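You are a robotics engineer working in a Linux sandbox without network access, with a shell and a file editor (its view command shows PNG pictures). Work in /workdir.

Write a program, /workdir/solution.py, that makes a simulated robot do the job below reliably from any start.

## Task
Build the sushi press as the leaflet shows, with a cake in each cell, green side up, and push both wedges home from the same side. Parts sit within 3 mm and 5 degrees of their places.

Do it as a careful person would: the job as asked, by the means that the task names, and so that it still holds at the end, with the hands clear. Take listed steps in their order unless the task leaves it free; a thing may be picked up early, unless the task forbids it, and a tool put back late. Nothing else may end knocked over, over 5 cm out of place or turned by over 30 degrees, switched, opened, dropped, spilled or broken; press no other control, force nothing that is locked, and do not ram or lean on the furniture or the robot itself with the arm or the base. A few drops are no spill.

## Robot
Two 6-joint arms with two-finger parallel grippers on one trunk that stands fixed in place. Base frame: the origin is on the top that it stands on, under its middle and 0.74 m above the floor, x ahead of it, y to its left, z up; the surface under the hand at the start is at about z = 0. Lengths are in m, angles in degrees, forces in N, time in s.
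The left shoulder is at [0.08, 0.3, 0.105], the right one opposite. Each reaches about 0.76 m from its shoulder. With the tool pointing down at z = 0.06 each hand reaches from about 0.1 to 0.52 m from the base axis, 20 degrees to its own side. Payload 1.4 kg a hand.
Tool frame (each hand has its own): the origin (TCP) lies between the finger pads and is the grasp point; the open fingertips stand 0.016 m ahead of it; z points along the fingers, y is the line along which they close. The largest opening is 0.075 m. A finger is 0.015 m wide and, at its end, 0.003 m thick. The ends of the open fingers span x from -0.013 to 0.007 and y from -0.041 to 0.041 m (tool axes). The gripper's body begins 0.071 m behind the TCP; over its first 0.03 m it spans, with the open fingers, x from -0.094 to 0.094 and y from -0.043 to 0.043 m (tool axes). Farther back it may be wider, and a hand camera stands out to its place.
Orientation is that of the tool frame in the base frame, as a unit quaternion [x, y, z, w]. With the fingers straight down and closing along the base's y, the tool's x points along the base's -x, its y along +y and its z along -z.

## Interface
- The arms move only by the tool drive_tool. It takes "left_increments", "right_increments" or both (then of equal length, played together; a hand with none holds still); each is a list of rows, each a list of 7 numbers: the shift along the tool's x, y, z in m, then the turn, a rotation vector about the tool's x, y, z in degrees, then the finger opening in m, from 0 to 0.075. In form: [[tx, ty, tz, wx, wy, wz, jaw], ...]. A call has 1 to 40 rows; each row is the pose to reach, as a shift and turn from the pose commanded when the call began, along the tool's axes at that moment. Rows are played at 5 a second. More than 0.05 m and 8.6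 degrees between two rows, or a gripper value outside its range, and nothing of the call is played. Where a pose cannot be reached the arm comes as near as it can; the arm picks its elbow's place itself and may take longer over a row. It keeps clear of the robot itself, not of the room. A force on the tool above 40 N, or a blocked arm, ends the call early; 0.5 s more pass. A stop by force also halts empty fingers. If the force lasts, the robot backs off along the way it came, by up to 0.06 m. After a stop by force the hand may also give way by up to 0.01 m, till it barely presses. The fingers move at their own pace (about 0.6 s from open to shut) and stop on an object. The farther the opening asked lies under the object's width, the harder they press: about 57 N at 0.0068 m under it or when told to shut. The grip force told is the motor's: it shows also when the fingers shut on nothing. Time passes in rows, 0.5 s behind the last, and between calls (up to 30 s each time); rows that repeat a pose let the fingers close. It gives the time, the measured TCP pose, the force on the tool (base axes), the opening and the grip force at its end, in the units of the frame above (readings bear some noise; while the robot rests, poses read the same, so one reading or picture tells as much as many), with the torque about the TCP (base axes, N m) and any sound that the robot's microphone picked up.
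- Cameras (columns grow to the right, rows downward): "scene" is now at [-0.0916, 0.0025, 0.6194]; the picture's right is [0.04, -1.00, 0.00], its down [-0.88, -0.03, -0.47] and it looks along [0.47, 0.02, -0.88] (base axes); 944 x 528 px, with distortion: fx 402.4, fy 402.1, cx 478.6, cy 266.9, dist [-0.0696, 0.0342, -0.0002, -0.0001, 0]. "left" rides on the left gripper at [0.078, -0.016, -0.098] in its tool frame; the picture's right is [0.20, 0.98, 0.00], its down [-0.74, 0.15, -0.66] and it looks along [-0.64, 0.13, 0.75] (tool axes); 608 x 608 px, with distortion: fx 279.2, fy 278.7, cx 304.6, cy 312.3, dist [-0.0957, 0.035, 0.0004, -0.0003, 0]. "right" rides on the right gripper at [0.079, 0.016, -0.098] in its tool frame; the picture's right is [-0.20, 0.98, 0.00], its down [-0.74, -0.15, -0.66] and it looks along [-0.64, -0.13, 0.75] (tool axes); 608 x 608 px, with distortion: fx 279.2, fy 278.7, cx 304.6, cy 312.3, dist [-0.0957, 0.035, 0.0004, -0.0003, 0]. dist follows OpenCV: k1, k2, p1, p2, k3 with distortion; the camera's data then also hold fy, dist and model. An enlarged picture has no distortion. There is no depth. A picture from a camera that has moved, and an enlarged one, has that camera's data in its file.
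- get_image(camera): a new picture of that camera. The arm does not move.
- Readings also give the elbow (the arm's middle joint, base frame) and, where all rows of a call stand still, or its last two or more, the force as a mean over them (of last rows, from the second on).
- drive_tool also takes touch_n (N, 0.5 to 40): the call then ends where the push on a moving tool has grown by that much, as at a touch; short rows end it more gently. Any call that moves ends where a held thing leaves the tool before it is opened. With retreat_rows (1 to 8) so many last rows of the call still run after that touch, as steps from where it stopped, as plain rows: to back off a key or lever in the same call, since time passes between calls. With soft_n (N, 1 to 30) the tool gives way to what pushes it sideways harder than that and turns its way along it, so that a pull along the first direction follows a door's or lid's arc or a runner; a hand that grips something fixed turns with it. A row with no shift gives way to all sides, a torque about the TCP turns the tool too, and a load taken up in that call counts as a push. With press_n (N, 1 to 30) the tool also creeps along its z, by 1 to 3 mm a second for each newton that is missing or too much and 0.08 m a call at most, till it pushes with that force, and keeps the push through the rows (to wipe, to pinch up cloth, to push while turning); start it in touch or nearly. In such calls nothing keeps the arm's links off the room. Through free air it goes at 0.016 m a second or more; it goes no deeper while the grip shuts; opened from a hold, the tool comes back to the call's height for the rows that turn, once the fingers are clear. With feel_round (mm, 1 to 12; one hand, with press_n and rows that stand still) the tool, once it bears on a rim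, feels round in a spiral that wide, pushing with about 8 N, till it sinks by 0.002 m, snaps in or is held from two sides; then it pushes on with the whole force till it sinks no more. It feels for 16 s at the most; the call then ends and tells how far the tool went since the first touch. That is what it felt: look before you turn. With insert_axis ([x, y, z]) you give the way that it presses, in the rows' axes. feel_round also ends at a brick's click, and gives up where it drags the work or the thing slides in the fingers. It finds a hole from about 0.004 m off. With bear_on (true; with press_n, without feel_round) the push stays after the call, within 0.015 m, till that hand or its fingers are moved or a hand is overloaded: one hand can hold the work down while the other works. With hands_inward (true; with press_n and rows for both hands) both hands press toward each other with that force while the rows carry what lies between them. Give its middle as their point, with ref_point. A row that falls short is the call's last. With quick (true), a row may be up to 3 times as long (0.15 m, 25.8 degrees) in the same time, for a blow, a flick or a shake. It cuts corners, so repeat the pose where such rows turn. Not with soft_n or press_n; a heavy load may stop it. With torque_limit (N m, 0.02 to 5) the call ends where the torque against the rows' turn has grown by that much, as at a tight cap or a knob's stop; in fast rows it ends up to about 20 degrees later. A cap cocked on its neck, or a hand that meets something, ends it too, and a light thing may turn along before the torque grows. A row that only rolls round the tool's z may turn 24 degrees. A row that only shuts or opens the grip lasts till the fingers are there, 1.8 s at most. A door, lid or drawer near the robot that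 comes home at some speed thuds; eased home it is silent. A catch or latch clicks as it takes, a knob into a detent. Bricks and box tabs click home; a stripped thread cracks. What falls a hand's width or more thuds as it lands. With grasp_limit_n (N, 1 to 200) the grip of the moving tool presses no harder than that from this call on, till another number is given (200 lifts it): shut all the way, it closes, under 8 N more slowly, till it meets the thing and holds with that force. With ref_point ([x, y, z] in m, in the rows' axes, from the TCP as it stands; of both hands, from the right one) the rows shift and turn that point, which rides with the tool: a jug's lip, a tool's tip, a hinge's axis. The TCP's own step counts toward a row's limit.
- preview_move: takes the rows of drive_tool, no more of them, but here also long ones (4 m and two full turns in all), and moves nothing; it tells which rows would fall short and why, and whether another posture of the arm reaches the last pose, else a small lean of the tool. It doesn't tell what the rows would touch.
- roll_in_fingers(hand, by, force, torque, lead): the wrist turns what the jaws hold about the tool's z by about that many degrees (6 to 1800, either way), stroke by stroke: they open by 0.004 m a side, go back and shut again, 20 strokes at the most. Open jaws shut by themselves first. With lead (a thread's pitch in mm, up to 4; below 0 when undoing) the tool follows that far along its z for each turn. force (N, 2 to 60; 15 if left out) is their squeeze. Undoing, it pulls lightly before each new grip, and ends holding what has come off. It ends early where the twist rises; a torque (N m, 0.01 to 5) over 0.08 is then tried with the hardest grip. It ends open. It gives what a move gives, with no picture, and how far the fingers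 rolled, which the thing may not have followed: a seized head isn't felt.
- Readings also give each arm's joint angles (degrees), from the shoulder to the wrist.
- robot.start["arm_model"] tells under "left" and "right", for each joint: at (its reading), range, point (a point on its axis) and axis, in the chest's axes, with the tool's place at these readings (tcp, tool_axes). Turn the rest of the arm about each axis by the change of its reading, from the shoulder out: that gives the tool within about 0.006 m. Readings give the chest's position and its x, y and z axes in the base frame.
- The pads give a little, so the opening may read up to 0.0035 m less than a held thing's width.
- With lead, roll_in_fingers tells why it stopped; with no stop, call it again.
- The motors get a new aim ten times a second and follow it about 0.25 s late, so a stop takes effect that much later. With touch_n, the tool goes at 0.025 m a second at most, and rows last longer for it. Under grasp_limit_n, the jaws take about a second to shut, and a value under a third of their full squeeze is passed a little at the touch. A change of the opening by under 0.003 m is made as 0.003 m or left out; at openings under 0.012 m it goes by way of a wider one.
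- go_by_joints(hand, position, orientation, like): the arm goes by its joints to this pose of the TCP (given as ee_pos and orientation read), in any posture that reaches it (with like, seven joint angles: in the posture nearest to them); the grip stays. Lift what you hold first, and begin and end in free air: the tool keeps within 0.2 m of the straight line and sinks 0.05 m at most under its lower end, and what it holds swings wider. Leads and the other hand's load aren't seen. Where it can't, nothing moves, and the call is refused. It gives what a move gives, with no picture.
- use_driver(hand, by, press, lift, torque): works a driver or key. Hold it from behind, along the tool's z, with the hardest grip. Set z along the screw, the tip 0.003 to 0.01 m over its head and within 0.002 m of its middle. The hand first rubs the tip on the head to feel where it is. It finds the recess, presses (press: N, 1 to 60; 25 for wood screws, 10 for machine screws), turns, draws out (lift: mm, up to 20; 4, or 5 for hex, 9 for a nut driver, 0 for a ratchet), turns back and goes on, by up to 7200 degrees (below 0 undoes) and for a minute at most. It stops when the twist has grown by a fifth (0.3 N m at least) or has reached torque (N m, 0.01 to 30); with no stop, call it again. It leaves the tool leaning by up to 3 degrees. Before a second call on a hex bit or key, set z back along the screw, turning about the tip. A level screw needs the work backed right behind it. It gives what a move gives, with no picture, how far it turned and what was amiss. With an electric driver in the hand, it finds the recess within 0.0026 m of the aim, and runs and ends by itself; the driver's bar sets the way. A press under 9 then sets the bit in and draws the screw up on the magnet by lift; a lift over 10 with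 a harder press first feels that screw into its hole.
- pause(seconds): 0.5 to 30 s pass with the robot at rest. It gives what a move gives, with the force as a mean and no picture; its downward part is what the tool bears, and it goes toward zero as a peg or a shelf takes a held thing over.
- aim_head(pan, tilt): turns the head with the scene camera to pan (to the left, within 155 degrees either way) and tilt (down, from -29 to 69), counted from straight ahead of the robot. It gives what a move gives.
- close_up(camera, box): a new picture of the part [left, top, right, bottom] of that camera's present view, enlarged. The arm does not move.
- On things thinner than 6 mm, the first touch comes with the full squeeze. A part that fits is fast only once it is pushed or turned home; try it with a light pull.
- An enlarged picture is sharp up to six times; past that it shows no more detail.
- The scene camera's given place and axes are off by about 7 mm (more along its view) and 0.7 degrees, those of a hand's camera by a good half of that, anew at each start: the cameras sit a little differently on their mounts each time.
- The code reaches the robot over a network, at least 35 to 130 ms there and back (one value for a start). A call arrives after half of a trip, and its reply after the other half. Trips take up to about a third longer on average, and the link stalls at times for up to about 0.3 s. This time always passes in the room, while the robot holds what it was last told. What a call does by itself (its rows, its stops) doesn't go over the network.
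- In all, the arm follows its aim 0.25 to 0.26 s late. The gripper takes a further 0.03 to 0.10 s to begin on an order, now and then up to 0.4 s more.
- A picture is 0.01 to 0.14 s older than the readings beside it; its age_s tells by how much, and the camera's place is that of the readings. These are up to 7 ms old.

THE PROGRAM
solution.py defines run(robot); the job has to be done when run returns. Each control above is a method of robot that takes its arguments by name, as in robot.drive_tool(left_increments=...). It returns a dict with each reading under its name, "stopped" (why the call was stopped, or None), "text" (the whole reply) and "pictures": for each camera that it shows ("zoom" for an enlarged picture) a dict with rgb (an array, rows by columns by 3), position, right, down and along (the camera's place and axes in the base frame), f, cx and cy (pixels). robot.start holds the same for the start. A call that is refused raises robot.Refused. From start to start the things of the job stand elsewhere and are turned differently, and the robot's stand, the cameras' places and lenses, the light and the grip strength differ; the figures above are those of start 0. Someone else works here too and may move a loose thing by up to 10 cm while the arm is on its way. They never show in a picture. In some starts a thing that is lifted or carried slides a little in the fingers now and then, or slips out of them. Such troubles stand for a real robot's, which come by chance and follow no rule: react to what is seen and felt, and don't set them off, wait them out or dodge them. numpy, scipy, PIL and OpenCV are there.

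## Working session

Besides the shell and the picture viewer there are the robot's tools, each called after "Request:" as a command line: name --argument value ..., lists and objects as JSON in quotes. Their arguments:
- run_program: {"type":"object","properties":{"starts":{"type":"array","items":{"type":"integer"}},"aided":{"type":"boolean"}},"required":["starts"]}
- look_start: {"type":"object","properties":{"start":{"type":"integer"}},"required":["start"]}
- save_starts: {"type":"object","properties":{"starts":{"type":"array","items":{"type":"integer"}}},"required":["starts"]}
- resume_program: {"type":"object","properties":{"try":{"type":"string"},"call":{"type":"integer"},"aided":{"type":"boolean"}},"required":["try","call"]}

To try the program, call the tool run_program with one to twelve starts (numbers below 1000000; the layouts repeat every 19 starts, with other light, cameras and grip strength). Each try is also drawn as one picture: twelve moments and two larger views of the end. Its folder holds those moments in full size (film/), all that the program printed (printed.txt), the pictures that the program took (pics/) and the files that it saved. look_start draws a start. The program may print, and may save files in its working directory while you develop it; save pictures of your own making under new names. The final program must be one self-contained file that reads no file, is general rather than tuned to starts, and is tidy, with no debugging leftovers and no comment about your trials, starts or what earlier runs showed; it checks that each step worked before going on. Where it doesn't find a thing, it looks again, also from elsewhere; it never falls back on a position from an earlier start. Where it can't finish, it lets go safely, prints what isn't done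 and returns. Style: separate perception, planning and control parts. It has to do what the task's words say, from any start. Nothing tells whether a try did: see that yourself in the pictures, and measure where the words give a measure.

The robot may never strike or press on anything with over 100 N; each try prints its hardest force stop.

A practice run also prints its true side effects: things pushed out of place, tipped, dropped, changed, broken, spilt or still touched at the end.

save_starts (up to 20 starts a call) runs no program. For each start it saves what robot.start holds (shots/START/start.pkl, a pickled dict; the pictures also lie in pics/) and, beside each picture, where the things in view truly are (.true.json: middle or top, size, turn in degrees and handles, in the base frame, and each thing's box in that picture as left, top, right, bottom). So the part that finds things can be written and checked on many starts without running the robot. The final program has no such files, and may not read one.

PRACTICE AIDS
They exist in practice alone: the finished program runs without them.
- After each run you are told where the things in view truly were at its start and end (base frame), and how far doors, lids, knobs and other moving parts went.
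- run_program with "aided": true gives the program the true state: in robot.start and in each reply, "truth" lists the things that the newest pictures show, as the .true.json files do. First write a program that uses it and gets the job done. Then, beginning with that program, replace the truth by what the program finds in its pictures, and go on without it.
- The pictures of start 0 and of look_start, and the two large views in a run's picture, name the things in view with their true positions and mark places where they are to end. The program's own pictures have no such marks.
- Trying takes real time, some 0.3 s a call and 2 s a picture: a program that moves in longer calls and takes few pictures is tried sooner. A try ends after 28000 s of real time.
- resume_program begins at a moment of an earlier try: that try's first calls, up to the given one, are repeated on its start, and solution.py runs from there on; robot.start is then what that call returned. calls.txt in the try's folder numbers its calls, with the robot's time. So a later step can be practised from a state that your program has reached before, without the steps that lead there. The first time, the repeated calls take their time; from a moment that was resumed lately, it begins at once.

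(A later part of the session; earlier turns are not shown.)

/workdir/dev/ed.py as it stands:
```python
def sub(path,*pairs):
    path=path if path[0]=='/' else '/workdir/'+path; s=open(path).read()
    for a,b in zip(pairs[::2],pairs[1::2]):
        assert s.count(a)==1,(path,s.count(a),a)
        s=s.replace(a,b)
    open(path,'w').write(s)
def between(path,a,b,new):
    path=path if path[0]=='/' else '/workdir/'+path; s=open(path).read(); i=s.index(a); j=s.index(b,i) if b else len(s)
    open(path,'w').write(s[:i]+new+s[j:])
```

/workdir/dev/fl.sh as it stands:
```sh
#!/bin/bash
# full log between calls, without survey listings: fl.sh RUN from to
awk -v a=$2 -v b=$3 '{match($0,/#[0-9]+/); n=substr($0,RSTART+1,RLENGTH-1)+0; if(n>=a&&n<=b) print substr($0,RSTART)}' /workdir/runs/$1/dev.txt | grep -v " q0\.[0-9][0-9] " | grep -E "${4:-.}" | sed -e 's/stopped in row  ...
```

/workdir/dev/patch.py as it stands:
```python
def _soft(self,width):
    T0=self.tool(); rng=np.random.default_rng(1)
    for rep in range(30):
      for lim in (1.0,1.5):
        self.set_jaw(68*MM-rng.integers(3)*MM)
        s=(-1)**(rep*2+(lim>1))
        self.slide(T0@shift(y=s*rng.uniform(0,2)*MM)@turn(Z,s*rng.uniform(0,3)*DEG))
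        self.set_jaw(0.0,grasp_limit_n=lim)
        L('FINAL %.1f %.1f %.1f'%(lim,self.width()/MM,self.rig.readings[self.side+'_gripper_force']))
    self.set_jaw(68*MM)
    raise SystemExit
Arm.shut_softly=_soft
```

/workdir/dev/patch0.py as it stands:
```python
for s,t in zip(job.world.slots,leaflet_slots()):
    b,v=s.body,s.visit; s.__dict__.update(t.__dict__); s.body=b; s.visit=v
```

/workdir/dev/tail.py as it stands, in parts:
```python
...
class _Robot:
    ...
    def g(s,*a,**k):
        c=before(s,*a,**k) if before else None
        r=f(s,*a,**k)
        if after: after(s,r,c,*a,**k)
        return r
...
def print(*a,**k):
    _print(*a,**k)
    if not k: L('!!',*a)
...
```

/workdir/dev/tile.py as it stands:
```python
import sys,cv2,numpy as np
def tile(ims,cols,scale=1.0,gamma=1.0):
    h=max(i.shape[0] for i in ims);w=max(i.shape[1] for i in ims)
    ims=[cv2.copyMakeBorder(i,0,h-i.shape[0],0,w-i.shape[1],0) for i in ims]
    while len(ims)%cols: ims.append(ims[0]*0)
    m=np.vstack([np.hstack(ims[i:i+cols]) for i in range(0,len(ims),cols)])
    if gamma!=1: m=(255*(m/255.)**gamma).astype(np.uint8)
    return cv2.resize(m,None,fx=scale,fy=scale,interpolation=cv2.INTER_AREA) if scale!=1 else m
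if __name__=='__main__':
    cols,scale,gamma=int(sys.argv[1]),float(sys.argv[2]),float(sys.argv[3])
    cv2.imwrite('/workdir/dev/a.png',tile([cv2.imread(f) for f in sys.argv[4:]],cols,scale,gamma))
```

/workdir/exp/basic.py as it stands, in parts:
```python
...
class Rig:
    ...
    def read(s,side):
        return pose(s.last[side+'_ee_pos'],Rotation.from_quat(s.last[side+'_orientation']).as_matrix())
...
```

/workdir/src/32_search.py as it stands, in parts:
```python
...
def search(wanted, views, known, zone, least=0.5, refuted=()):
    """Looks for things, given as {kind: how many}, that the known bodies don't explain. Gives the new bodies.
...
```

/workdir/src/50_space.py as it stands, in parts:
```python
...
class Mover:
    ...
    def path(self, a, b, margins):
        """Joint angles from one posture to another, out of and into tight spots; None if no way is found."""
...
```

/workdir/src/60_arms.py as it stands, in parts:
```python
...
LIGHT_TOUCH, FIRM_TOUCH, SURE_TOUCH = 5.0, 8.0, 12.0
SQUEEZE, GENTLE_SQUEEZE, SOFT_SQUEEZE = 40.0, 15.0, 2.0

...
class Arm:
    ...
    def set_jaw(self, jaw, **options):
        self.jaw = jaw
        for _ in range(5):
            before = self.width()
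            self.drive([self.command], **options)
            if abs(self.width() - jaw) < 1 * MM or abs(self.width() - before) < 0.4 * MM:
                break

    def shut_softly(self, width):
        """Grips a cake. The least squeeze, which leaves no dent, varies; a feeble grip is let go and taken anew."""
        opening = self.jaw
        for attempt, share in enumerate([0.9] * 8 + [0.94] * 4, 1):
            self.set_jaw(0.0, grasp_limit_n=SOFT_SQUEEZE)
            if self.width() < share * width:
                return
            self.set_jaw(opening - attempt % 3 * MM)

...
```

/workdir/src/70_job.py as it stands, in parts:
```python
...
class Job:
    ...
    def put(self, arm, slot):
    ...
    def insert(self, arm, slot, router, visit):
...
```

```bash
cd /workdir && cp dev/patch0.py dev/patch.py && python3 - <<'E'
import sys; sys.path.insert(0,'dev')
from ed import *
sub('src/60_arms.py','''        for attempt, share in enumerate([0.9] * 8 + [0.94] * 4, 1):
            self.set_jaw(0.0, grasp_limit_n=SOFT_SQUEEZE)
''','''        for attempt, (squeeze, share) in enumerate([(1.0, 0.9)] + [(1.5, 0.9)] * 4 + [(2.0, 0.9)] * 4 + [(2.0, 0.94)] * 4, 1):
            self.set_jaw(0.0, grasp_limit_n=squeeze)
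''','SQUEEZE, GENTLE_SQUEEZE, SOFT_SQUEEZE = 40.0, 15.0, 2.0','SQUEEZE, GENTLE_SQUEEZE = 40.0, 15.0')
E
grep -n SOFT_SQ src/*; dev/fl.sh 045_start29 105 150 | cut -c1-200
```

```text
#105 check False 0.72/329 [0.5 1.3 -0. -0. -0. -0.1]
#105 PUT right w10 tilt 15 cam-low jaw 20 g0.0 c0.1 drop 0.0 at [342. -140.8 60.2]
#109 held True 0.73/211 moved [-0.2 -0.1 0.1 -0.1 -0.4 0.1] w 9.5 err [-2. 0.5 -0.5] yaw 90/-90 tilt 0/0
#109 press right True 0.73/638 cam moved [-0.9 -0. 0.4 0. -0.2 -0.2]
#110 drive right 2 [0.6 1.3 0.4] T8.0 F [2.6 0.3 -0.4] w 9.5 
#110 feel_to left 0.8 [0.4 0.6 0.3] 0.3 deg
#111 drive right 4 [5.6 0.4 18.7] T8.0 F [-0.9 -0.3 -0.2] w 9.5 STOP4
#112 drive right 2 [1.9 -0.3 6.8] T12.8 F [0.5 0.3 5. ] w 9.5 
#112 feel_to left 1.2 [-0.9 -0. 0.7] 0.2 deg
#115 press right True 0.71/699 cam moved [-0. -0.5 -0.4 0. -0. 0. ]
#115 seated True 0.77/321 [0.1 0.2 -0.4] TRUE [0. 0. 0.] 0.4 deg err [0.1 -0.1 -0.4] yaw 90/-90 tilt 0/0
#115 PICK left end wall left w10 tilt 30 cam-low jaw 28 g2.7 c0.0 at [294.4 389. 44.7] 
#124 loose end wall True 0.70/267 moved [0.4 -1.3 0. -0.2 0.1 -0.1] cam [-1.7 -2.1 0.4 0. -0.3 -0.3] err [0.6 1.1 0. ] yaw 177/-3 tilt 0/0
#126 drive left 4 [11.4 0.1 17.6] T5.0 F [0.2 -1. 0.3] w 28.2 
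#126 feel_to left 1.2 [0.2 -0.1 -1.2] 0.2 deg
#127 drive left 2 [2.1 0. 3.2] T5.0 F [0.6 0. -0.2] w 28.2 
#127 feel_to left 0.9 [-0.5 0.3 0.6] 0.2 deg
#129 shut 40.0 w 8.8 N 37.3
#131 held True 0.89/68 moved [-0.2 0. -0.3 -0.3 0.1 -0.5] w 8.8 err [0.4 2.5 0.1] yaw 177/-3 tilt 0/0
#132 check False 0.66/1582 [0. 0. 0. 0. 0. 0.]
#132 PUT left w10 tilt 30 cam-low jaw 20 g0.0 c1.7 drop 0.0 at [322.5 -53.8 72.2]
#137 held True 0.87/66 moved [0. 0.1 0. 0.1 0.1 0.3] w 8.8 err [-0.9 0.3 -0.8] yaw 179/0 tilt 0/1
#137 press left True 0.72/639 cam moved [0.4 1.5 2.5 0.2 -0.2 -0.2]
#138 drive left 2 [2.5 -0.4 -1.2] T8.0 F [1.2 -1.6 0.1] w 8.8 
#138 feel_to left 2.2 [0.3 1. -2. ] 0.4 deg
#139 drive left 2 [-0.3 -0.5 -0.8] T8.0 F [0. 0.4 0. ] w 8.8 
#139 feel_to left 0.7 [-0. -0.6 0.4] 0.3 deg
#140 held True 0.87/68 moved [-0. -0. 0. 0. 0. -0.] w 8.8 err [1.5 -0.1 -0.9] yaw 180/0 tilt 0/0
#140 press left True 0.70/654 cam moved [0.1 -0. 0.1 -0. -0. -0. ]
#141 drive left 2 [0.1 -0.1 0. ] T8.0 F [-0.3 0.8 -0.6] w 8.8 
#141 feel_to left 0.6 [0.1 -0.4 0.4] 0.3 deg
#142 drive left 4 [11. 1.3 18.6] T5.0 F [0.3 -1.4 0.8] w 8.8 
#142 feel_to left 1.1 [-1.1 -0.3 -0.2] 0.1 deg
#143 held True 0.89/50 moved [-0. -0. -0.1 0.1 -0. 0.1] w 8.8 err [1.5 0.2 -0.9] yaw 180/0 tilt 0/0
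#143 press left True 0.67/420 cam moved [0.2 -0.1 0.1 0.1 -0. -0. ]
#144 drive left 2 [-0.2 0. -0.1] T8.0 F [0.1 -0.4 -0.5] w 8.8 
#144 feel_to left 1.1 [-1. -0.2 -0.3] 0.1 deg
#145 drive left 5 [13.1 1.5 22.3] T8.0 F [-0.5 0.8 1.2] w 8.8 STOP5
#146 drive left 3 [9.5 0.2 3.6] T12.8 F [-1.3 -1.4 10.8] w 8.8 
#146 feel_to left 7.9 [5. 0.1 6.2] 1.8 deg
#149 press left True 0.57/512 cam moved [-1.3 -1. -1.1 -0.2 0.1 0.1]
#149 seated True 0.50/136 [-1.2 2.3 5.5] TRUE [1. 7. 16.] 4.9 deg err [-4.2 1.9 -10.5] yaw -177/0 tilt 3/7
```

```bash
cd /workdir && ls runs/045_start29/ov | awk -F_ '$1>=115 && $1<=190' | tr '\n' ' '; python3 dev/tile.py 3 0.75 1 runs/045_start29/ov/115_*seated* runs/045_start29/ov/140_*press* runs/045_start29/ov/143_*press* runs/045_start29/ov/149_*press* runs/045_start29/ov/149_*seated* runs/045_start29/ov/153_*seated*
```

```text
115_028_seated.jpg 124_029_loose.jpg 131_030_held.jpg 137_031_held.jpg 137_032_press.jpg 140_033_held.jpg 140_034_press.jpg 143_035_held.jpg 143_036_press.jpg 149_037_seated.jpg 153_038_seated.jpg 163_039_loose.jpg 165_040_loose.jpg 172_041_held.jpg 177_042_held.jpg 177_043_press.jpg 180_044_held.jpg 180_045_press.jpg 185_046_seated.jpg 189_047_seated.jpg [ WARN:0@0.020] global loadsave.cpp:275 findDecoder imread_('runs/045_start29/ov/149_*press*'): can't open/read file: check file path/integrity
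Traceback (most recent call last):
  File "/workdir/dev/tile.py", line 11, in <module>
    cv2.imwrite('/workdir/dev/a.png',tile([cv2.imread(f) for f in sys.argv[4:]],cols,scale,gamma))
                                     ~~~~^^^^^^^^^^^^^^^^^^^^^^^^^^^^^^^^^^^^^^^^^^^^^^^^^^^^^^^^
  File "/workdir/dev/tile.py", line 3, in tile
    h=max(i.shape[0] for i in ims);w=max(i.shape[1] for i in ims)
  File "/workdir/dev/tile.py", line 3, in <genexpr>
    h=max(i.shape[0] for i in ims);w=max(i.shape[1] for i in ims)
          ^^^^^^^
AttributeError: 'NoneType' object has no attribute 'shape'
```

View /workdir/dev/a.png

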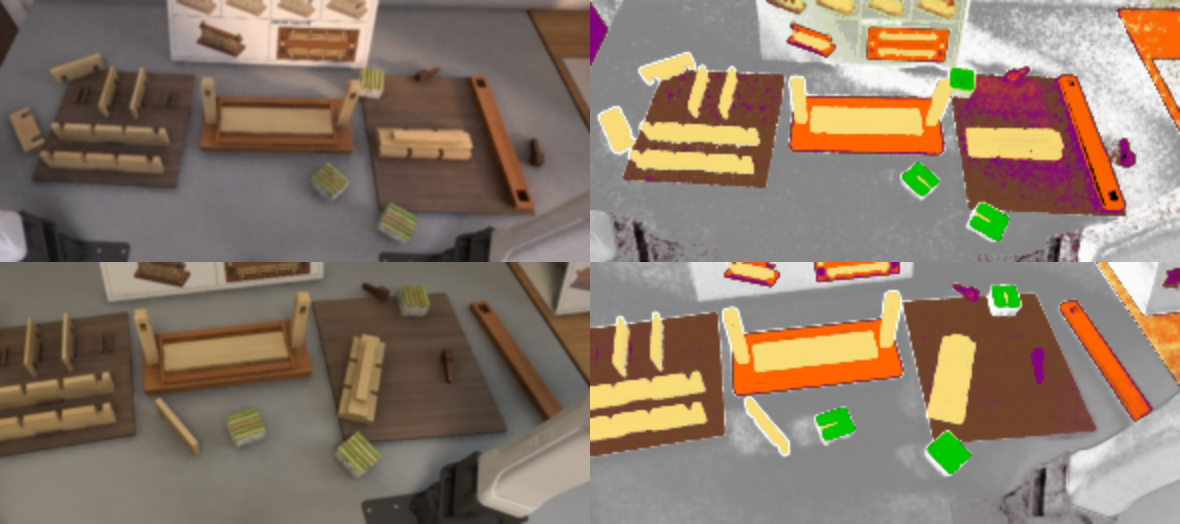

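```bash
cd /workdir/runs/045_start29/ov && python3 /workdir/dev/tile.py 3 0.75 1 115_028* 140_034* 143_036* 149_037* 153_038* 165_040*
```

```text
(no output)
```

View /workdir/dev/a.png

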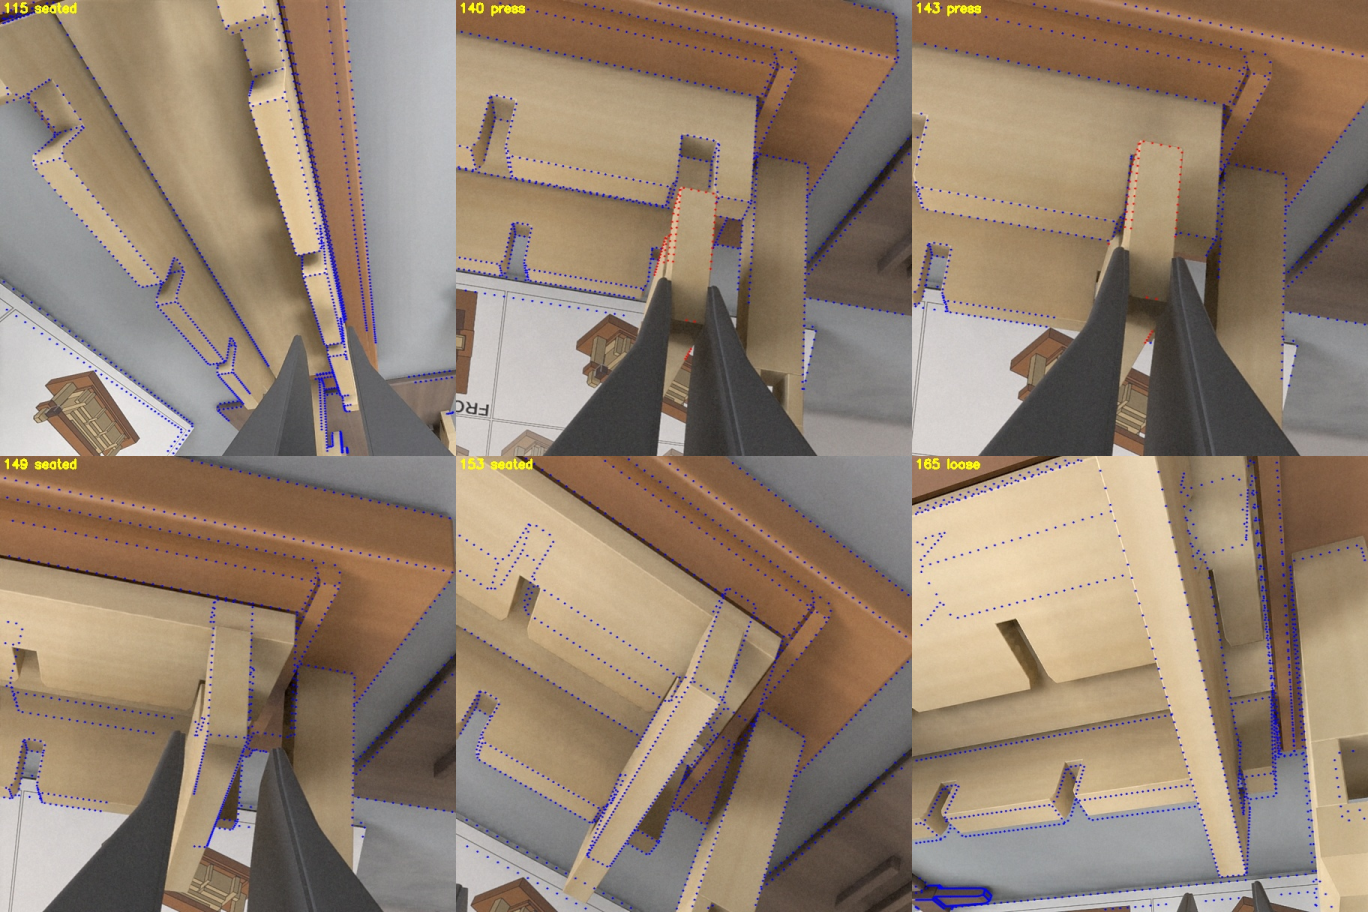

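```bash
cd /workdir && sed -n 1,110p src/24_shapes.py; cat src/34_world.py
```

```text
# ======================================================================================
# Perception: the shapes of the parts (mm; x along, y across, z up from the middle of the underside)
# ======================================================================================
SLAB_TOP, FLOOR_TOP, POST_X, POST_HALF, MORTISE, POST_SHOULDER = 22, 28, 122, (10, 8), (106.4, 123.3), 134.6
GROOVE_Y, END_WALL_X, DIVIDER_X, CELL_PITCH = 33, 86, 28, 56


def base_solids():
    (wide, deep), (low, high), root, neck = POST_HALF, MORTISE, SLAB_TOP - 0.6, FLOOR_TOP - 2
    solids = [block(both(120), both(40), (0, 2.7), ORANGE), block(both(139.6), both(57.6), (2.7, root), ORANGE),
              loft([(both(103.5), both(half), z) for half, z in ((27.2, root), (27.2, neck), (26.6, FLOOR_TOP))], PALE)]
    for s in (-1, 1):
        x, levels = s * POST_X, ((0, root), (0, neck), (0.8, FLOOR_TOP))
        solids += [loft([(both(103.5), (s * (38.7 + chamfer), s * 52), z) for chamfer, z in levels], ORANGE),
                   loft([((s * (103.7 + chamfer), s * 110), both(52), z) for chamfer, z in levels], ORANGE),
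                   block(both(wide, x), both(deep), (root, low), PALE),
                   block((x - wide, x - 4.7), both(deep), (low, high), PALE),
                   block((x + 4.7, x + wide), both(deep), (low, high), PALE),
                   loft([(both(wide, x), both(deep), high), (both(wide, x), both(deep), POST_SHOULDER),
                         (both(7.7, x), both(5.4), 140.4)], PALE)]
    return solids


def wall_solids(length, thickness, height, notches, upward):
    """A wall with notches (place, width) that have chamfered mouths, in its upper or its lower edge."""
    def level(h):
        return h if upward else height - h
    root, end, ys = height - 19.4, length / 2, both(thickness / 2)
    solids = [block(both(end), ys, (level(0), level(root)), PALE)]
    xs = [-end] + [x for place, width in notches for x in both(width / 2, place)] + [end]
    for a, b in zip(xs[::2], xs[1::2]):
        outline = [(a, root), (b, root), (a, height - 3), (b, height - 3),
                   (a + 1.5 * (a > -end), height), (b - 1.5 * (b < end), height)]
        solids.append(prism([(x, level(h)) for x, h in outline], ys, PALE))
    return solids


def lid_solids():
    feet = [loft([(both(22.9, x), both(25.7), 0), (both(24.4, x), both(27.2), 3), (both(24.4, x), both(27.2), 16)], PALE)
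            for x in (-CELL_PITCH, 0, CELL_PITCH)]
    return feet + [block(both(81), both(14.8), (16, 26), PALE), block(both(60), both(7.9), (26, 38), PALE)]


def bar_solids():
    solids = [block(both(POST_X - 11), both(15), (0, 14), ORANGE)]
    for s in (-1, 1):
        solids.append(block((s * (POST_X + 11), s * 141), both(15), (0, 14), ORANGE))
        solids += [block(both(11, s * POST_X), (t * 9, t * 15), (0, 14), ORANGE) for t in (-1, 1)]
    return solids


def wedge_solids():
    sections = ((-8.4, 4, 13.6), (26, 4, 10.1), (30, 2.6, 8.3))
    return [block(both(6.9), (-30, -8.4), (0, 19.9), DARK),
            Solid([(s * half, y, z) for y, half, top in sections for s in (-1, 1) for z in (0, top)], DARK)]


def cake_solids():
    angles = (np.arange(12) + 0.5) * math.pi / 6
    stalks = [prism(zip(8.72 * k + 4.3 * np.cos(angles), 25.55 + 4.25 * np.sin(angles)), both(24.3), GREEN) for k in range(-2, 3)]
    return [block(both(22.3), both(24.6), (0, 23), RICE)] + stalks


def leaning_panel(span, half_width, proud):
    """A stretch of the leaflet, measured up its slope. Its printed frame shows like the rim of a panel that stands proud."""
    return prism([(0.5 * s + depth, 0.866 * s) for s in span for depth in (-proud, 2)], both(half_width))


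CROSS_NOTCHES = [(-GROOVE_Y, 11.2), (GROOVE_Y, 11.2)]
LONG_NOTCHES = [(-END_WALL_X, 11.2), (-DIVIDER_X, 7.2), (DIVIDER_X, 7.2), (END_WALL_X, 11.2)]
BOARD_TOP = 8
SHAPES = {'base': Shape(base_solids(), 2.5 * MM),
          'long wall': Shape(wall_solids(206, 10, 44, LONG_NOTCHES, True), 2 * MM),
          'end wall': Shape(wall_solids(100, 10, 38, CROSS_NOTCHES, False), 2 * MM),
          'divider': Shape(wall_solids(100, 6, 38, CROSS_NOTCHES, False), 2 * MM),
          'cake': Shape(cake_solids(), 2 * MM, crispness=0.8),
          'lid': Shape(lid_solids(), 2 * MM),
          'bar': Shape(bar_solids(), 2 * MM),
          'wedge': Shape(wedge_solids(), 1 * MM),
          'mould board': Shape([block(both(130), both(130), (0, BOARD_TOP), BOARD)], 5 * MM),
          'cake board': Shape([block(both(130), both(150), (0, BOARD_TOP), BOARD)], 5 * MM),
          'leaflet': Shape([leaning_panel((0, 305), 210, 0), leaning_panel((13, 272), 199, 1)], 6 * MM)}
RACKS = Shape([block(both(21, 58), both(3, y + s * (6.5 if abs(y) < 60 else 8.5)), (0, 16)) for y in (-90, -30, 30, 90) for s in (-1, 1)]
              + [block(both(3, x + s * 8.5), both(21), (0, 16)) for x in (-100, -42) for s in (-1, 1)])
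LEAFLET_STAND = Shape([prism([(-4, 0), (148, 268), (200, 268), (200, 0)], both(216))])

# The ways in which each kind of part can lie, the usual one first, with the quarter turns that it takes to right it.
UPRIGHT, ON_FACE, ON_END, OVERTURNED = np.eye(4), turn(X, 90 * DEG), turn(Y, 90 * DEG), turn(X, math.pi)
WALL_RESTS = [(UPRIGHT, 0), (ON_FACE, 2), (ON_END, 1), (OVERTURNED, 2)]
RESTS = {'long wall': WALL_RESTS, 'end wall': WALL_RESTS, 'divider': WALL_RESTS,
         'cake': [(UPRIGHT, 0), (ON_FACE, 1), (ON_END, 1), (OVERTURNED, 2)],
         'lid': WALL_RESTS + [(turn(X, 131 * DEG), 3)],
         'bar': [(UPRIGHT, 0), (ON_FACE, 2)],
         'wedge': [(UPRIGHT, 0), (ON_END, 2), (inverse(ON_END), 2), (turn(Y, math.pi), 2), (ON_FACE, 1)]}
COUNTS = {'base': 1, 'mould board': 1, 'cake board': 1, 'long wall': 2, 'lid': 1, 'bar': 1, 'cake': 3,
          'end wall': 2, 'divider': 2, 'wedge': 2}


@functools.cache
def squashed_cake(axis, share):
    """A cake that the fingers have squeezed to that share of its width along one axis."""
    cake, scale = SHAPES['cake'], np.where(np.arange(3) == axis, share, 1.0)
    solids = [Solid((cake.centre + (solid.corners - cake.centre) * scale) / MM, solid.material) for solid in cake.solids]
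    return Shape(solids, 2 * MM, cake.crispness)


def lying(kind, rest, spot=(0, 0, 0), yaw=0.0):
    """The pose of a thing that lies that way with its middle over the spot."""
    shape = SHAPES[kind]
    middle = apply(rest, shape.centre)

# ======================================================================================
# Perception: what is known of the table
# ======================================================================================
PLAY = {'cake': ((7, 7, 9), 9), 'lid': ((2.5, 2.5, 3), 4), 'bar': ((3, 3, 3), 4), 'wedge': ((1.5, 0.8, 1.5), 3.8)}
# The wedges go 1.75 mm deeper than the leaflet draws them, so that their heavy heads cannot tip them over the bar's edge.
WEDGE_Y = -6 + 1.75


class Slot:
    """A part's place in the base's frame, as the leaflet shows it.

    Counted in mm from there along `way`, the part is well outside at `clear` and meets its neighbours at `entry`.
    Where the fingers have no room, it may be let go short of its place by one of `drops`.
    """

    def __init__(self, name, kind, position, across, clear, entry, drops=(0,), way=Z):
        self.name, self.kind, self.way, self.body, self.visit = name, kind, way, None, None
        self.local = pose(np.array(position) * MM) @ turn(Z, 90 * DEG * across)
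        self.clear, self.entry, self.drops = clear * MM, entry * MM, np.array(drops) * MM

    def poses(self, base, out=0.0):
        """The equivalent poses of the part, that far out of its place."""
        return [base.T @ moved(self.local, out * self.way) @ flip for flip in symmetries(self.kind)]

    def pose_for(self, base, body):
        return min(self.poses(base), key=lambda T: distance(T, body.T)[1])

    def offset(self, base, body):
        """How the body lies against its place: the shift of its middle in the base's frame, and its turn."""
        T = self.pose_for(base, body)
        return (body.middle() - apply(T, body.shape.centre)) @ base.T[:3, :3], distance(T, body.T)[1]

    def is_near(self, base, point, reach):
        return np.linalg.norm(apply(self.poses(base)[0], SHAPES[self.kind].centre) - point) < reach

    def holds(self, base, body, plays=PLAY):
        """Whether the body shows in its place, within the play that the press leaves it."""
        offset, angle = self.offset(base, body)
        shifts, degrees = plays.get(self.kind, ((2, 2, 2), 4))
        return body.kind == self.kind and (np.abs(offset) < np.multiply(shifts, MM)).all() and angle < degrees * DEG

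    def has_taken(self, base, body):
        """The same, but a wedge need only be in its post."""
        return self.holds(base, body, {**PLAY, 'wedge': ((4, 20, 5), 14)})


def leaflet_slots():
    sides = (('left', -1), ('right', 1))
    return ([Slot(f'{name} long wall', 'long wall', (0, s * GROOVE_Y, SLAB_TOP), False, 18, 6)
             for name, s in (('far', 1), ('near', -1))]
            + [Slot(f'{name} {kind}', kind, (s * x, 0, FLOOR_TOP), True, 46, 19.4, (0, 4, 8, 12))
               for kind, x in (('end wall', END_WALL_X), ('divider', DIVIDER_X)) for name, s in sides]
            + [Slot(f'{name} cake', 'cake', (s * CELL_PITCH, 0, FLOOR_TOP), False, 46, 38, (25, 28, 31))
               for name, s in (('middle', 0),) + sides]
            + [Slot('lid', 'lid', (0, 0, 58), False, 17, 8), Slot('bar', 'bar', (0, 0, 96), False, 54, 46)]
            + [Slot(f'{name} wedge', 'wedge', (s * POST_X, WEDGE_Y, 109.8), False, 46, 34, (3.5,), unit((0, -1, 0.06)))
               for name, s in sides])


FLOOR = Shape([block(both(2000), both(2000), (-500, 0))])
# Round the press's own part of the table nothing is looked at: the arms keep off the wall and high above the sides.
WORK_ZONE = np.array([(-0.40, 0.34), (-0.62, 0.62)])
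SURROUNDINGS = Shape([block((370, 900), both(1500), (0, 900))]
                     + [block(xs, (s * 625, s * 1500), (0, top)) for s in (-1, 1) for xs, top in (((-900, 400), 110), ((20, 400), 300))])


class World:
    """The things found so far. Parts in the press ride on its base, and a held part rides on the hand's camera."""

    def __init__(self):
        self.bodies, self.refuted, self.slots, self.home, self.lost_at = [], [], leaflet_slots(), None, None

    def of_kind(self, *kinds):
        return [body for body in self.bodies if body.kind in kinds]

    @property
    def base(self):
        return self.of_kind('base')[0]

    def press(self):
        return [self.base] + [slot.body for slot in self.slots if slot.body]

    def loose(self):
        return [body for body in self.bodies if body.kind in RESTS and body.carrier is None]

    def missing(self, kinds):
        return {kind: COUNTS[kind] - len(self.of_kind(kind)) for kind in kinds if len(self.of_kind(kind)) < COUNTS[kind]}

    def forget(self, body):
        self.bodies.remove(body)
        self.refuted.append(body)
        self.lost_at = body.middle()

    def sort_cross_walls(self):
        """Names the loose cross walls by their thickness, so that there are not too many of either kind."""
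        walls = sorted((body for body in self.loose() if body.kind in CROSS_WALLS), key=lambda body: -body.thickness)
        thick, thin = (COUNTS[kind] - sum(body not in walls for body in self.of_kind(kind)) for kind in CROSS_WALLS)
        ends = np.clip(sum(body.thickness > 0 for body in walls), len(walls) - thin, thick)
        for rank, body in enumerate(walls):
            body.kind = CROSS_WALLS[int(rank >= ends)]
            body.shape = SHAPES[body.kind]

    def on_press(self, body):
        """Whether a loose part lies on the press or in it."""
        points = apply(inverse(self.base.T) @ body.T, body.shape.face_points)
        return ((np.abs(points[:, :2]) < self.base.shape.high[:2]).all(1) & (points[:, 2] > SLAB_TOP * MM)).mean() > 0.3

    def zone(self):
        return WORK_ZONE + self.home[:2, None]

    def ground(self, without=None):
        return Ground(b for b in self.of_kind(*BOARDS) + self.press() if b is not without)

    def unfinished(self):
        return [slot for slot in self.slots if not (slot.body and slot.holds(self.base, slot.body))]

    def seat(self, slot, body):
        body.ride_on(self.base)
        body.T, slot.body = slot.pose_for(self.base, body), body

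    def obstacles(self, without=None):
        nodes = [Node(np.eye(4), FLOOR), Node(np.eye(4), ROBOT_STAND)]
        if self.home is not None:
            nodes.append(Node(pose(self.home), SURROUNDINGS))
        for board in self.of_kind('mould board'):
            nodes.append(Node(max((board.T @ turn(Z, k * 90 * DEG) for k in range(4)), key=lambda T: T[0, 0]), RACKS))
        return nodes + [Node(body.T, LEAFLET_STAND) if body.kind == 'leaflet' else body
                        for body in self.bodies if body is not without]
```

```bash
cd /workdir && cat src/62_eyes.py
```

```text
# ======================================================================================
# Perception: taking pictures and keeping the world up to date
# ======================================================================================
SURE, GOOD, FAIR, POOR = 0.7, 0.52, 0.45, 0.35


def box_round(lens, camera, points, margin):
    """The box of a camera's plain picture that holds the points and a margin (m) round them."""
    points = (np.asarray(points)[:, None] + margin * np.vstack([np.eye(3), -np.eye(3)])).reshape(-1, 3)
    local = apply(inverse(camera), points)
    flat = np.clip(local[:, :2] / np.maximum(local[:, 2:], 0.02), -1.4, 1.4)
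    square = np.minimum((flat ** 2).sum(1, keepdims=True), 2.0)
    pixels = flat * (1 + lens['dist'][0] * square + lens['dist'][1] * square ** 2) * lens['f'] + (lens['cx'], lens['cy'])
    size = np.array(lens['rgb'].shape[1::-1])
    span = size * np.clip((np.ptp(np.clip(pixels, 0, size), axis=0) / size).max(), 0.22, 1)
    middle = (np.clip(pixels, 0, size).min(0) + np.clip(pixels, 0, size).max(0)) / 2
    corner = np.clip(middle - span / 2, 0, size - span)
    return [int(v) for v in np.r_[corner, corner + span]]


def carried_over(covariance, source, target):
    """The covariance of one frame's pose as felt in another frame."""
    A = adjoint(inverse(target) @ source)
    return A @ covariance @ A.T


def seat_priors(slot, base, fall):
    """The ways in which a part may lie after it was let go that far out of its slot, the right one first."""
    body, home = slot.body, slot.body.T
    if body.kind == 'wedge':
        tipped = home @ shift(y=-10.75 * MM) @ turn(X, 6 * DEG) @ shift(y=7 * MM)
        return [Prior(body, spread((0.7, slack, 0.25), (tilt, 1, 1.5)), T)
                for T, slack, tilt in ((home, 2.5, 0.4), (tipped, 4, 1.2), (tipped @ shift(y=-10 * MM), 7, 3))]
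    twist = min(4.0, 0.15 / body.shape.radius)
    priors = [Prior(body, spread(2 + out / (4 * MM), twist + out / (3 * MM), pose(body.shape.centre)), moved(home, out * base.T[:3, 2]))
              for out in dict.fromkeys((0.0, fall / 2, fall))]
    if body.kind == 'cake':
        tumbles = [turn(axis, angle * DEG) for axis in (X, Y) for angle in (30, -30, 60, -60, 90, -90)] + [OVERTURNED]
        priors += [Prior(body, spread(4, 8, pose(body.shape.centre)), home @ lying('cake', tumble)) for tumble in tumbles]
    return priors + [Prior(body, priors[0].covariance, T) for T in body.look_alikes()]


class Eyes:
    """Takes pictures and fits the world and the arms' calibrations to them."""

    def __init__(self, rig, arms, world):
        self.rig, self.arms, self.world = rig, arms, world
        self.lenses, self.whites = rig.robot.start['pictures'], {}
        self.scene = self.scene_prior = None

    def _picture(self, name, camera=None, points=None, margin=0.0):
        lens = self.lenses[name]
        box = [0, 0, *lens['rgb'].shape[1::-1]] if points is None else box_round(lens, camera.T, points, margin)
        return self.rig.call('close_up', camera=name, box=box)['pictures']['zoom']

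    def _classified(self, name, view, whole):
        """Whole pictures tell the colour of the table in this camera, by which materials are told apart."""
        whites = self.whites.setdefault(name, [])
        white = view.table_colour() if whole and len(whites) < 3 else None
        if white is not None:
            whites.append(white)
        view.classify(np.median(whites, axis=0) if whites else np.full(3, np.median(view.coarse)))
        return view

    def aim_head(self, pan):
        self.rig.call('aim_head', pan=float(pan), tilt=58.0)
        self.scene = None

    def scene_view(self, points=None, margin=0.0):
        picture = self._picture('scene', self.scene, points, margin)
        if self.scene is None:
            self.scene = Node(told_pose(picture))
            self.scene_prior = Prior(self.scene, spread((5, 5, 8), 0.6))
        screens = [node for arm in self.arms.values() for node in arm.nodes()]
        return self._classified('scene', View(picture, self.scene, screens, 4 * MM), points is None)

    def hand_view(self, arm, points=None, margin=0.0):
        picture = self._picture(arm.side, arm.camera, points, margin)
        arm.update(told_pose(picture) @ inverse(arm.calibration.told_mount))
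        screens = arm.nodes()
        for node in screens[len(LINKS):]:
            node.ride_on(arm.camera)
        view = View(picture, arm.camera, screens[:2] + screens[len(LINKS):-1], (1.2 if arm.calibrated else 4) * MM, True)
        return self._classified(arm.side, view, points is None)

    def _learn(self, arm, covariance):
        arm.calibration.learn(arm.q, arm.camera.T, covariance)

    def _expect(self, arm):
        mean, covariance = arm.calibration.expected_camera(arm.q)
        return Prior(arm.camera, covariance, mean)

    # ---------------------------------------------------------------- the scene camera
    def find_base(self):
        """Finds the base in the whole scene picture."""
        view = self.scene_view()
        zone = self.world.zone() if self.world.home is not None else ((0.1, 0.6), (-0.45, 0.45))
        seated = self.world.press()[1:] if self.world.of_kind('base') else []
        found = search({'base': 1}, [view], [], zone, 0.25 if seated else 0.4)
        if not found:
            return None
        T = max((found[0].T @ flip for flip in symmetries('base')), key=lambda T: T[0, 1])
        if self.world.home is None:
            self.world.bodies.append(found[0])
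            self.world.home = T[:3, 3] * (1, 1, 0)
        self.world.base.T = T
        return view

    def _follow_press(self, views=None):
        """Fits the press to the scene camera's views near its place; gives the agreement, or None if it is hidden."""
        base = self.world.base
        views = views or [self.scene_view(base.corners(), 10 * MM)]
        before, pairs = base.T, [(view, body) for view in views for body in self.world.press()]
        share, number, _ = locate(pairs, self.world.bodies, Prior(base, base.level_spread((2, 2, 0.01), (0.01, 0.01, 1))), 2)
        if share < POOR or number < 150 or np.abs(apply(before, base.shape.corners) - base.corners()).max() < 1.5 * MM:
            base.T = before
        return share if number >= 150 else None

    def check_press(self, views=None):
        """Follows the press in the scene camera, and searches for it if it shows poorly; True if it has been moved."""
        base = self.world.base
        before, share = base.T, self._follow_press(views)
        if share is not None and share < GOOD:
            near = base.T
            rival = self.find_base() and self._follow_press(views)
            if not rival or rival < max(share + 0.05, FAIR):
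                base.T = near
                if share < POOR:
                    raise Trouble('the press is not to be seen')
        return np.abs(apply(before, base.shape.corners) - base.corners()).max() > 4 * MM

    def survey(self, wide=None):
        """Looks the whole table over with the scene camera: forgets what has moved and searches for what is missing."""
        world, first = self.world, wide is not None
        (near, far), (right, left) = world.zone() * (1, 0.97) + ((0.06, 0), (0.04, 0))
        x, y = (near + far) / 2 - 0.04, world.home[1]
        views = [self.scene_view([(a, b, 0) for a in xs for b in ys], 10 * MM)
                 for xs in ((near, x), (x, far)) for ys in ((right + 0.08, y), (y, left - 0.08))]
        views.append(wide or self.scene_view())
        if first:
            self._level_scene(views)
        else:
            self.check_press(views)
        for body in world.loose() + ([] if first else world.of_kind(*BOARDS)):
            traces = trace_all([(view, body) for view in views], world.bodies, 5)
            share, number = agreement(traces, 2.5)
            if share < 0.45 or number < 25:
                world.bodies.remove(body)
        for kinds in SEARCH_ROUNDS[1:]:
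            self._search(kinds, views, 0.4 if kinds == BOARDS else 0.47)
            if first and kinds == BOARDS:
                self._level_scene(views)
                self._find_leaflet(views)
        if first:
            self._level_scene(views)
        return views[-1]

    def _search(self, kinds, views, least):
        """Searches for the missing things of some kinds; again after a find, which may have drawn attention from others."""
        world, found = self.world, True
        while found and world.missing(kinds):
            total = sum(world.missing(kinds).values())
            wanted = dict.fromkeys(kinds, total) if kinds == CROSS_WALLS else world.missing(kinds)
            found = search(wanted, views, world.bodies, world.zone() + ((0, 0), (0.03, -0.03)), least, world.refuted)[:total]
            world.bodies += found
            if kinds == CROSS_WALLS:
                self._gauge(found, views)

    def _gauge(self, walls, views, weight=1.0):
        """End walls and dividers differ only in thickness, so each is fitted as both."""
        for wall in walls:
            others = [body for body in self.world.bodies if body is not wall]
            thick, thin = (rate(Body(kind, wall.T), views, others, self.world.ground(), 0.0) for kind in CROSS_WALLS)
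            wall.thickness += weight * (thick.agreement - thin.agreement)
        self.world.sort_cross_walls()

    def _level_scene(self, views):
        """Corrects the scene camera's pose so that the things found lie flat on the table."""
        world, things = self.world, [body for body in self.world.bodies if body.kind != 'leaflet']
        for reach in (6, 4):
            priors = [(world.ground() if body.kind in RESTS else Ground([])).resting_prior(body, 20, 5) for body in things]
            refine([(view, body) for view in views for body in things], world.bodies, priors + [self.scene_prior], reach)
        for body in world.of_kind('base', *BOARDS):
            body.T = Ground([]).resting_prior(body, 1, 1).mean

    def _find_leaflet(self, views):
        """The leaflet stands behind the press; where it isn't made out, the arms keep further off."""
        leaflet = Body('leaflet', pose(self.world.home + (0.16, 0, 0)))
        prior = Prior(leaflet, spread((18, 18, 1), (0.3, 1, 4)))
        if locate([(view, leaflet) for view in views], self.world.bodies + [leaflet], prior, 5)[0] < GOOD:
            leaflet.T = moved(prior.mean, -0.02 * X)
        self.world.bodies.append(leaflet)

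    # ---------------------------------------------------------------- the hands' cameras
    def fit_press(self, arm, views, without=None):
        """Finds where the hand's camera is against the press; False if the press doesn't show as it should."""
        pairs = [(view, body) for view in views for body in self.world.press() if body is not without]
        before, prior = arm.camera.T, self._expect(arm)
        wider = Prior(arm.camera, prior.covariance + carried_over(spread((1.5, 1.5, 0.5), 0.3), self.world.base.T, before), prior.mean)
        share, number, _ = locate(pairs, self.world.bodies, wider, 3 if arm.calibrated else 8)
        if share < (POOR if arm.calibrated else FAIR) or number < 100:
            arm.camera.T = before
            return False
        self._learn(arm, refine(pairs, self.world.bodies, [prior], 4)[1][arm.camera])
        return True

    def fit_pushed_press(self, arm, view):
        """The same for a press that the hand may have shifted or tilted, from which the arm must not learn."""
        prior, play = self._expect(arm), spread((1.5, 4, 0.5), (1.2, 0.2, 1.2))
        prior = Prior(arm.camera, prior.covariance + carried_over(play, self.world.base.T, arm.camera.T), arm.camera.T)
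        return locate([(view, body) for body in self.world.press()], self.world.bodies, prior, 5)[0] > POOR

    def _likeliest(self, view, priors, handicap, enough):
        """Fits a body from each prior, unless the first agrees well enough; gives the best one's agreement and number.

        Rice is full of edges, so a cake is judged by where its green shows as well.
        """
        body, fits = priors[0].node, []
        for prior in priors:
            body.T = prior.mean
            share, number, _ = locate([(view, body)], self.world.bodies, prior, 4)
            share *= number / (number + 5)
            green = view.green_match(self.world.bodies) if body.kind == 'cake' else 0.0
            fits.append((share + green - handicap * bool(fits), share, len(fits), body.T))
            if fits[0][1] > enough and body.kind != 'cake':
                break
        _, share, which, body.T = max(fits, key=lambda fit: fit[0])
        return share, which

    def fit_held(self, arm, view):
        """Finds how the held part sits in the fingers: as it was taken, or slid between the pads. False if it doesn't show."""
        body, taken = arm.held, arm.camera.T @ arm.held_at
        pads = inverse(taken) @ arm.tool() @ PAD
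        guesses = [(0, (0.7, 1.2, 0.7), (1, 1, 1)), (0, (6, 1.5, 6), (1.5, 10, 1.5))]
        if body.kind == 'cake':
            body.shape = squashed_cake(int(np.abs(pads[:3, 1]).argmax()), min(1.0, round(arm.width() / arm.held_width, 2)))
            guesses += [(tip, (4, 1.5, 4), (1.5, 10, 1.5)) for tip in (25, -25, 50, -50)]
        priors = [Prior(body, spread(shifts, turns, pads), taken @ pads @ turn(Y, tip * DEG) @ inverse(pads))
                  for tip, shifts, turns in guesses]
        share, slid = self._likeliest(view, priors, 0.08, SURE - 0.05)
        seen = share > (FAIR if slid else POOR)
        if not seen:
            body.T = taken
        elif slid and share > GOOD:
            arm.held_at = body.local
        return seen

    def fit_bar_ends(self, bar):
        """Shifts the bar along itself to where the scene camera shows its ends. The hand's camera sees little but its sides."""
        before, view, bodies = bar.T, self.scene_view(bar.corners(), 30 * MM), self.world.bodies
        locate([(view, bar)], bodies, Prior(bar, spread((0.3, 3, 3), 1.2)), 2)
        bar.T = before @ end_shift(bar, [view], bodies, 100 * MM)
        share, number, _ = locate([(view, bar)], bodies, Prior(bar, spread((5, 2, 2), 1)), 4)
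        bar.T = before @ shift(x=(inverse(before) @ bar.T)[0, 3] * (share > GOOD and number > 60))

    def learn_from_grip(self, arm, grip):
        """The part's faces lie against the pads, which shows where the camera is on the hand."""
        mount = inverse(arm.held.T @ grip.square) @ arm.camera.T
        arm.calibration.learn_mount(mount, spread((50, 0.5, 50), (1, 30, 1), inverse(mount) @ PAD))
        arm.calibration.pin(arm.q, arm.camera.T)

    def fit_loose(self, arm, body):
        """Finds a loose part near where it should be, from close by; False if it isn't there."""
        world, view = self.world, self.hand_view(arm, body.corners(), 22 * MM)
        camera_prior, fits = self._expect(arm), []
        if body.kind == 'bar':
            self.fit_bar_ends(body)
        elif body.kind in CROSS_WALLS:
            self._gauge([body], [view], 2.0)
        for T in [body.T] + body.look_alikes():
            body.T = T
            prior = world.ground().resting_prior(body, 2, 2)
            play = carried_over(camera_prior.covariance, arm.camera.T, T) + spread(1.5, min(4.0, 0.1 / body.shape.radius))
            share, number, _ = locate([(view, body)], world.bodies, Prior(body, prior.covariance + play), 5)
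            fits.append((support(share, number) * (0.95 if fits else 1), share, number, prior, body.T))
        _, share, number, prior, body.T = max(fits, key=lambda fit: fit[0])
        if share < SURE - 0.1 * (body.kind != 'wedge'):
            rival = self._search_near(body, [view], 40 * MM)
            if rival and rival.agreement > share + 0.03:
                body.T = rival.T
                return True
        if share < GOOD or number < 40:
            return False
        before = arm.camera.T, body.T
        covariances = refine([(view, body)], world.bodies, [camera_prior, prior], 4)[1]
        if camera_prior.cost() + prior.cost() < 25:
            self._learn(arm, covariances[arm.camera])
        else:
            arm.camera.T, body.T = before
        return True

    def _search_near(self, body, views, reach):
        others = [b for b in self.world.bodies if b is not body]
        found = search({body.kind: 1}, views, others, body.middle()[:2, None] + (-reach, reach))
        return found[0] if found else None

    def find_again(self, arm, body):
        """Searches the hand's whole picture for a part that has gone from its place; forgets it if it isn't there."""
        found = self._search_near(body, [self.hand_view(arm)], 0.14)
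        if found:
            body.T = found.T
        else:
            self.world.forget(body)

    def fit_seated(self, arm, slot, fall):
        """Finds a part that was let go that far out of its slot; False if it doesn't show near there."""
        body, base = slot.body, self.world.base
        view = self.hand_view(arm, body.corners(), 30 * MM)
        self.fit_press(arm, [view], without=body)
        home = body.T
        if body.kind == 'bar':
            self.fit_bar_ends(body)
        handicap, enough = 0.12 if body.kind == 'cake' else 0.04, 1.0 if body.kind == 'wedge' else SURE
        share, _ = self._likeliest(view, seat_priors(slot, base, fall), handicap, enough)
        others = [other for other in self.world.bodies if other is not body]
        seen = share > (GOOD + 0.05 if body.kind == 'bar' else FAIR)
        seen &= body.kind != 'cake' or view.green_match(self.world.bodies) > view.green_match(others)
        if not seen:
            body.T = home
        return seen

    def search_missing(self, arm):
        """Searches the hand's whole picture for whatever is missing; gives the view."""
        view = self.hand_view(arm)
        for kinds in SEARCH_ROUNDS[2:]:
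            self._search(kinds, [view], 0.5)
        return view
```

```bash
cd /workdir && cat > dev/st.py <<'E'
import re,glob,sys,collections
lo=int(sys.argv[1])
tot=collections.Counter(); bad=[]
for d in sorted(glob.glob('runs/0*_start*')):
    n=int(d[5:8])
    if n<lo: continue
    try: ls=open(d+'/dev.txt').read().split('\n')
    except: continue
    if not ls or ' #1' not in ls[0] and ' #0' not in ls[0] and ' #2' not in ls[0][:14] and ' #3 ' not in ls[0]: pass
    name=None; seen=set(); put=None
    for l in ls:
        m=re.search(r'PICK (.*?) (left|right) w(\d+).* g([\d.]+)',l)
        if m: name=m[1]; g=m[4]
        m=re.search(r'#(\d+) PUT (\w+) w\d+ tilt (\d+) (\S*).*drop ([\d.]+)',l)
        if m and name:
            kind=name.split(' ',1)[1] if ' ' in name else name
            if name not in seen: tot[kind]+=1; seen.add(name); put=(d[5:],m[1],name,m[2],m[3],m[4],m[5],'g'+g); ev=[]; bad.append((put,ev))
        if '!!' in l and put and name==put[2] and ('stuck' in l or 'not sit' in l): ev.append('S' if 'stuck' in l else 'N')
print(tot)
for p,e in bad:
    if e: print(*p,''.join(e))
E
python3 dev/st.py 34
```

```text
Counter({'cake': 99, 'long wall': 70, 'end wall': 68, 'divider': 66, 'wedge': 55, 'lid': 30, 'bar': 30})
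034_start1 138 right end wall left 30 cam-low 0.0 g2.0 S
034_start1 310 right cake right 15 cam-low 0.028 g2.1 S
034_start2 72 far long wall left 15 cam-low 0.0 g1.9 S
034_start2 415 bar right 15 cam-low 0.0 g0.9 SSSS
036_start2 441 right wedge right 16 cam-low 0.0035 g0.7 S
037_start12 89 left end wall left 45 cam-low 0.0 g2.7 S
037_start12 590 right wedge right 15 cam-low 0.0035 g0.7 NNNN
037_start9 306 left cake right 15 cam-low 0.028 g2.1 S
038_start12 89 left end wall left 29 cam-low 0.004 g2.7 SSS
045_start19 42 far long wall left 0  0.0 g0.6 N
045_start19 452 right cake right 15 cam-low 0.025 g4.7 SN
045_start22 368 left wedge left 15 cam-low 0.0035 g0.7 S
045_start22 429 right wedge right 2  0.0035 g1.1 S
045_start24 140 right end wall left 45 cam-low 0.0 g2.7 S
045_start24 442 left wedge right 30 cam-low 0.0035 g0.7 SSSS
045_start26 42 far long wall left 15 cam-low 0.0 g1.9 S
045_start26 381 lid right 15 cam-low 0.0 g1.1 S
045_start29 132 left end wall left 30 cam-low 0.0 g2.7 NNNNNNNNN
```

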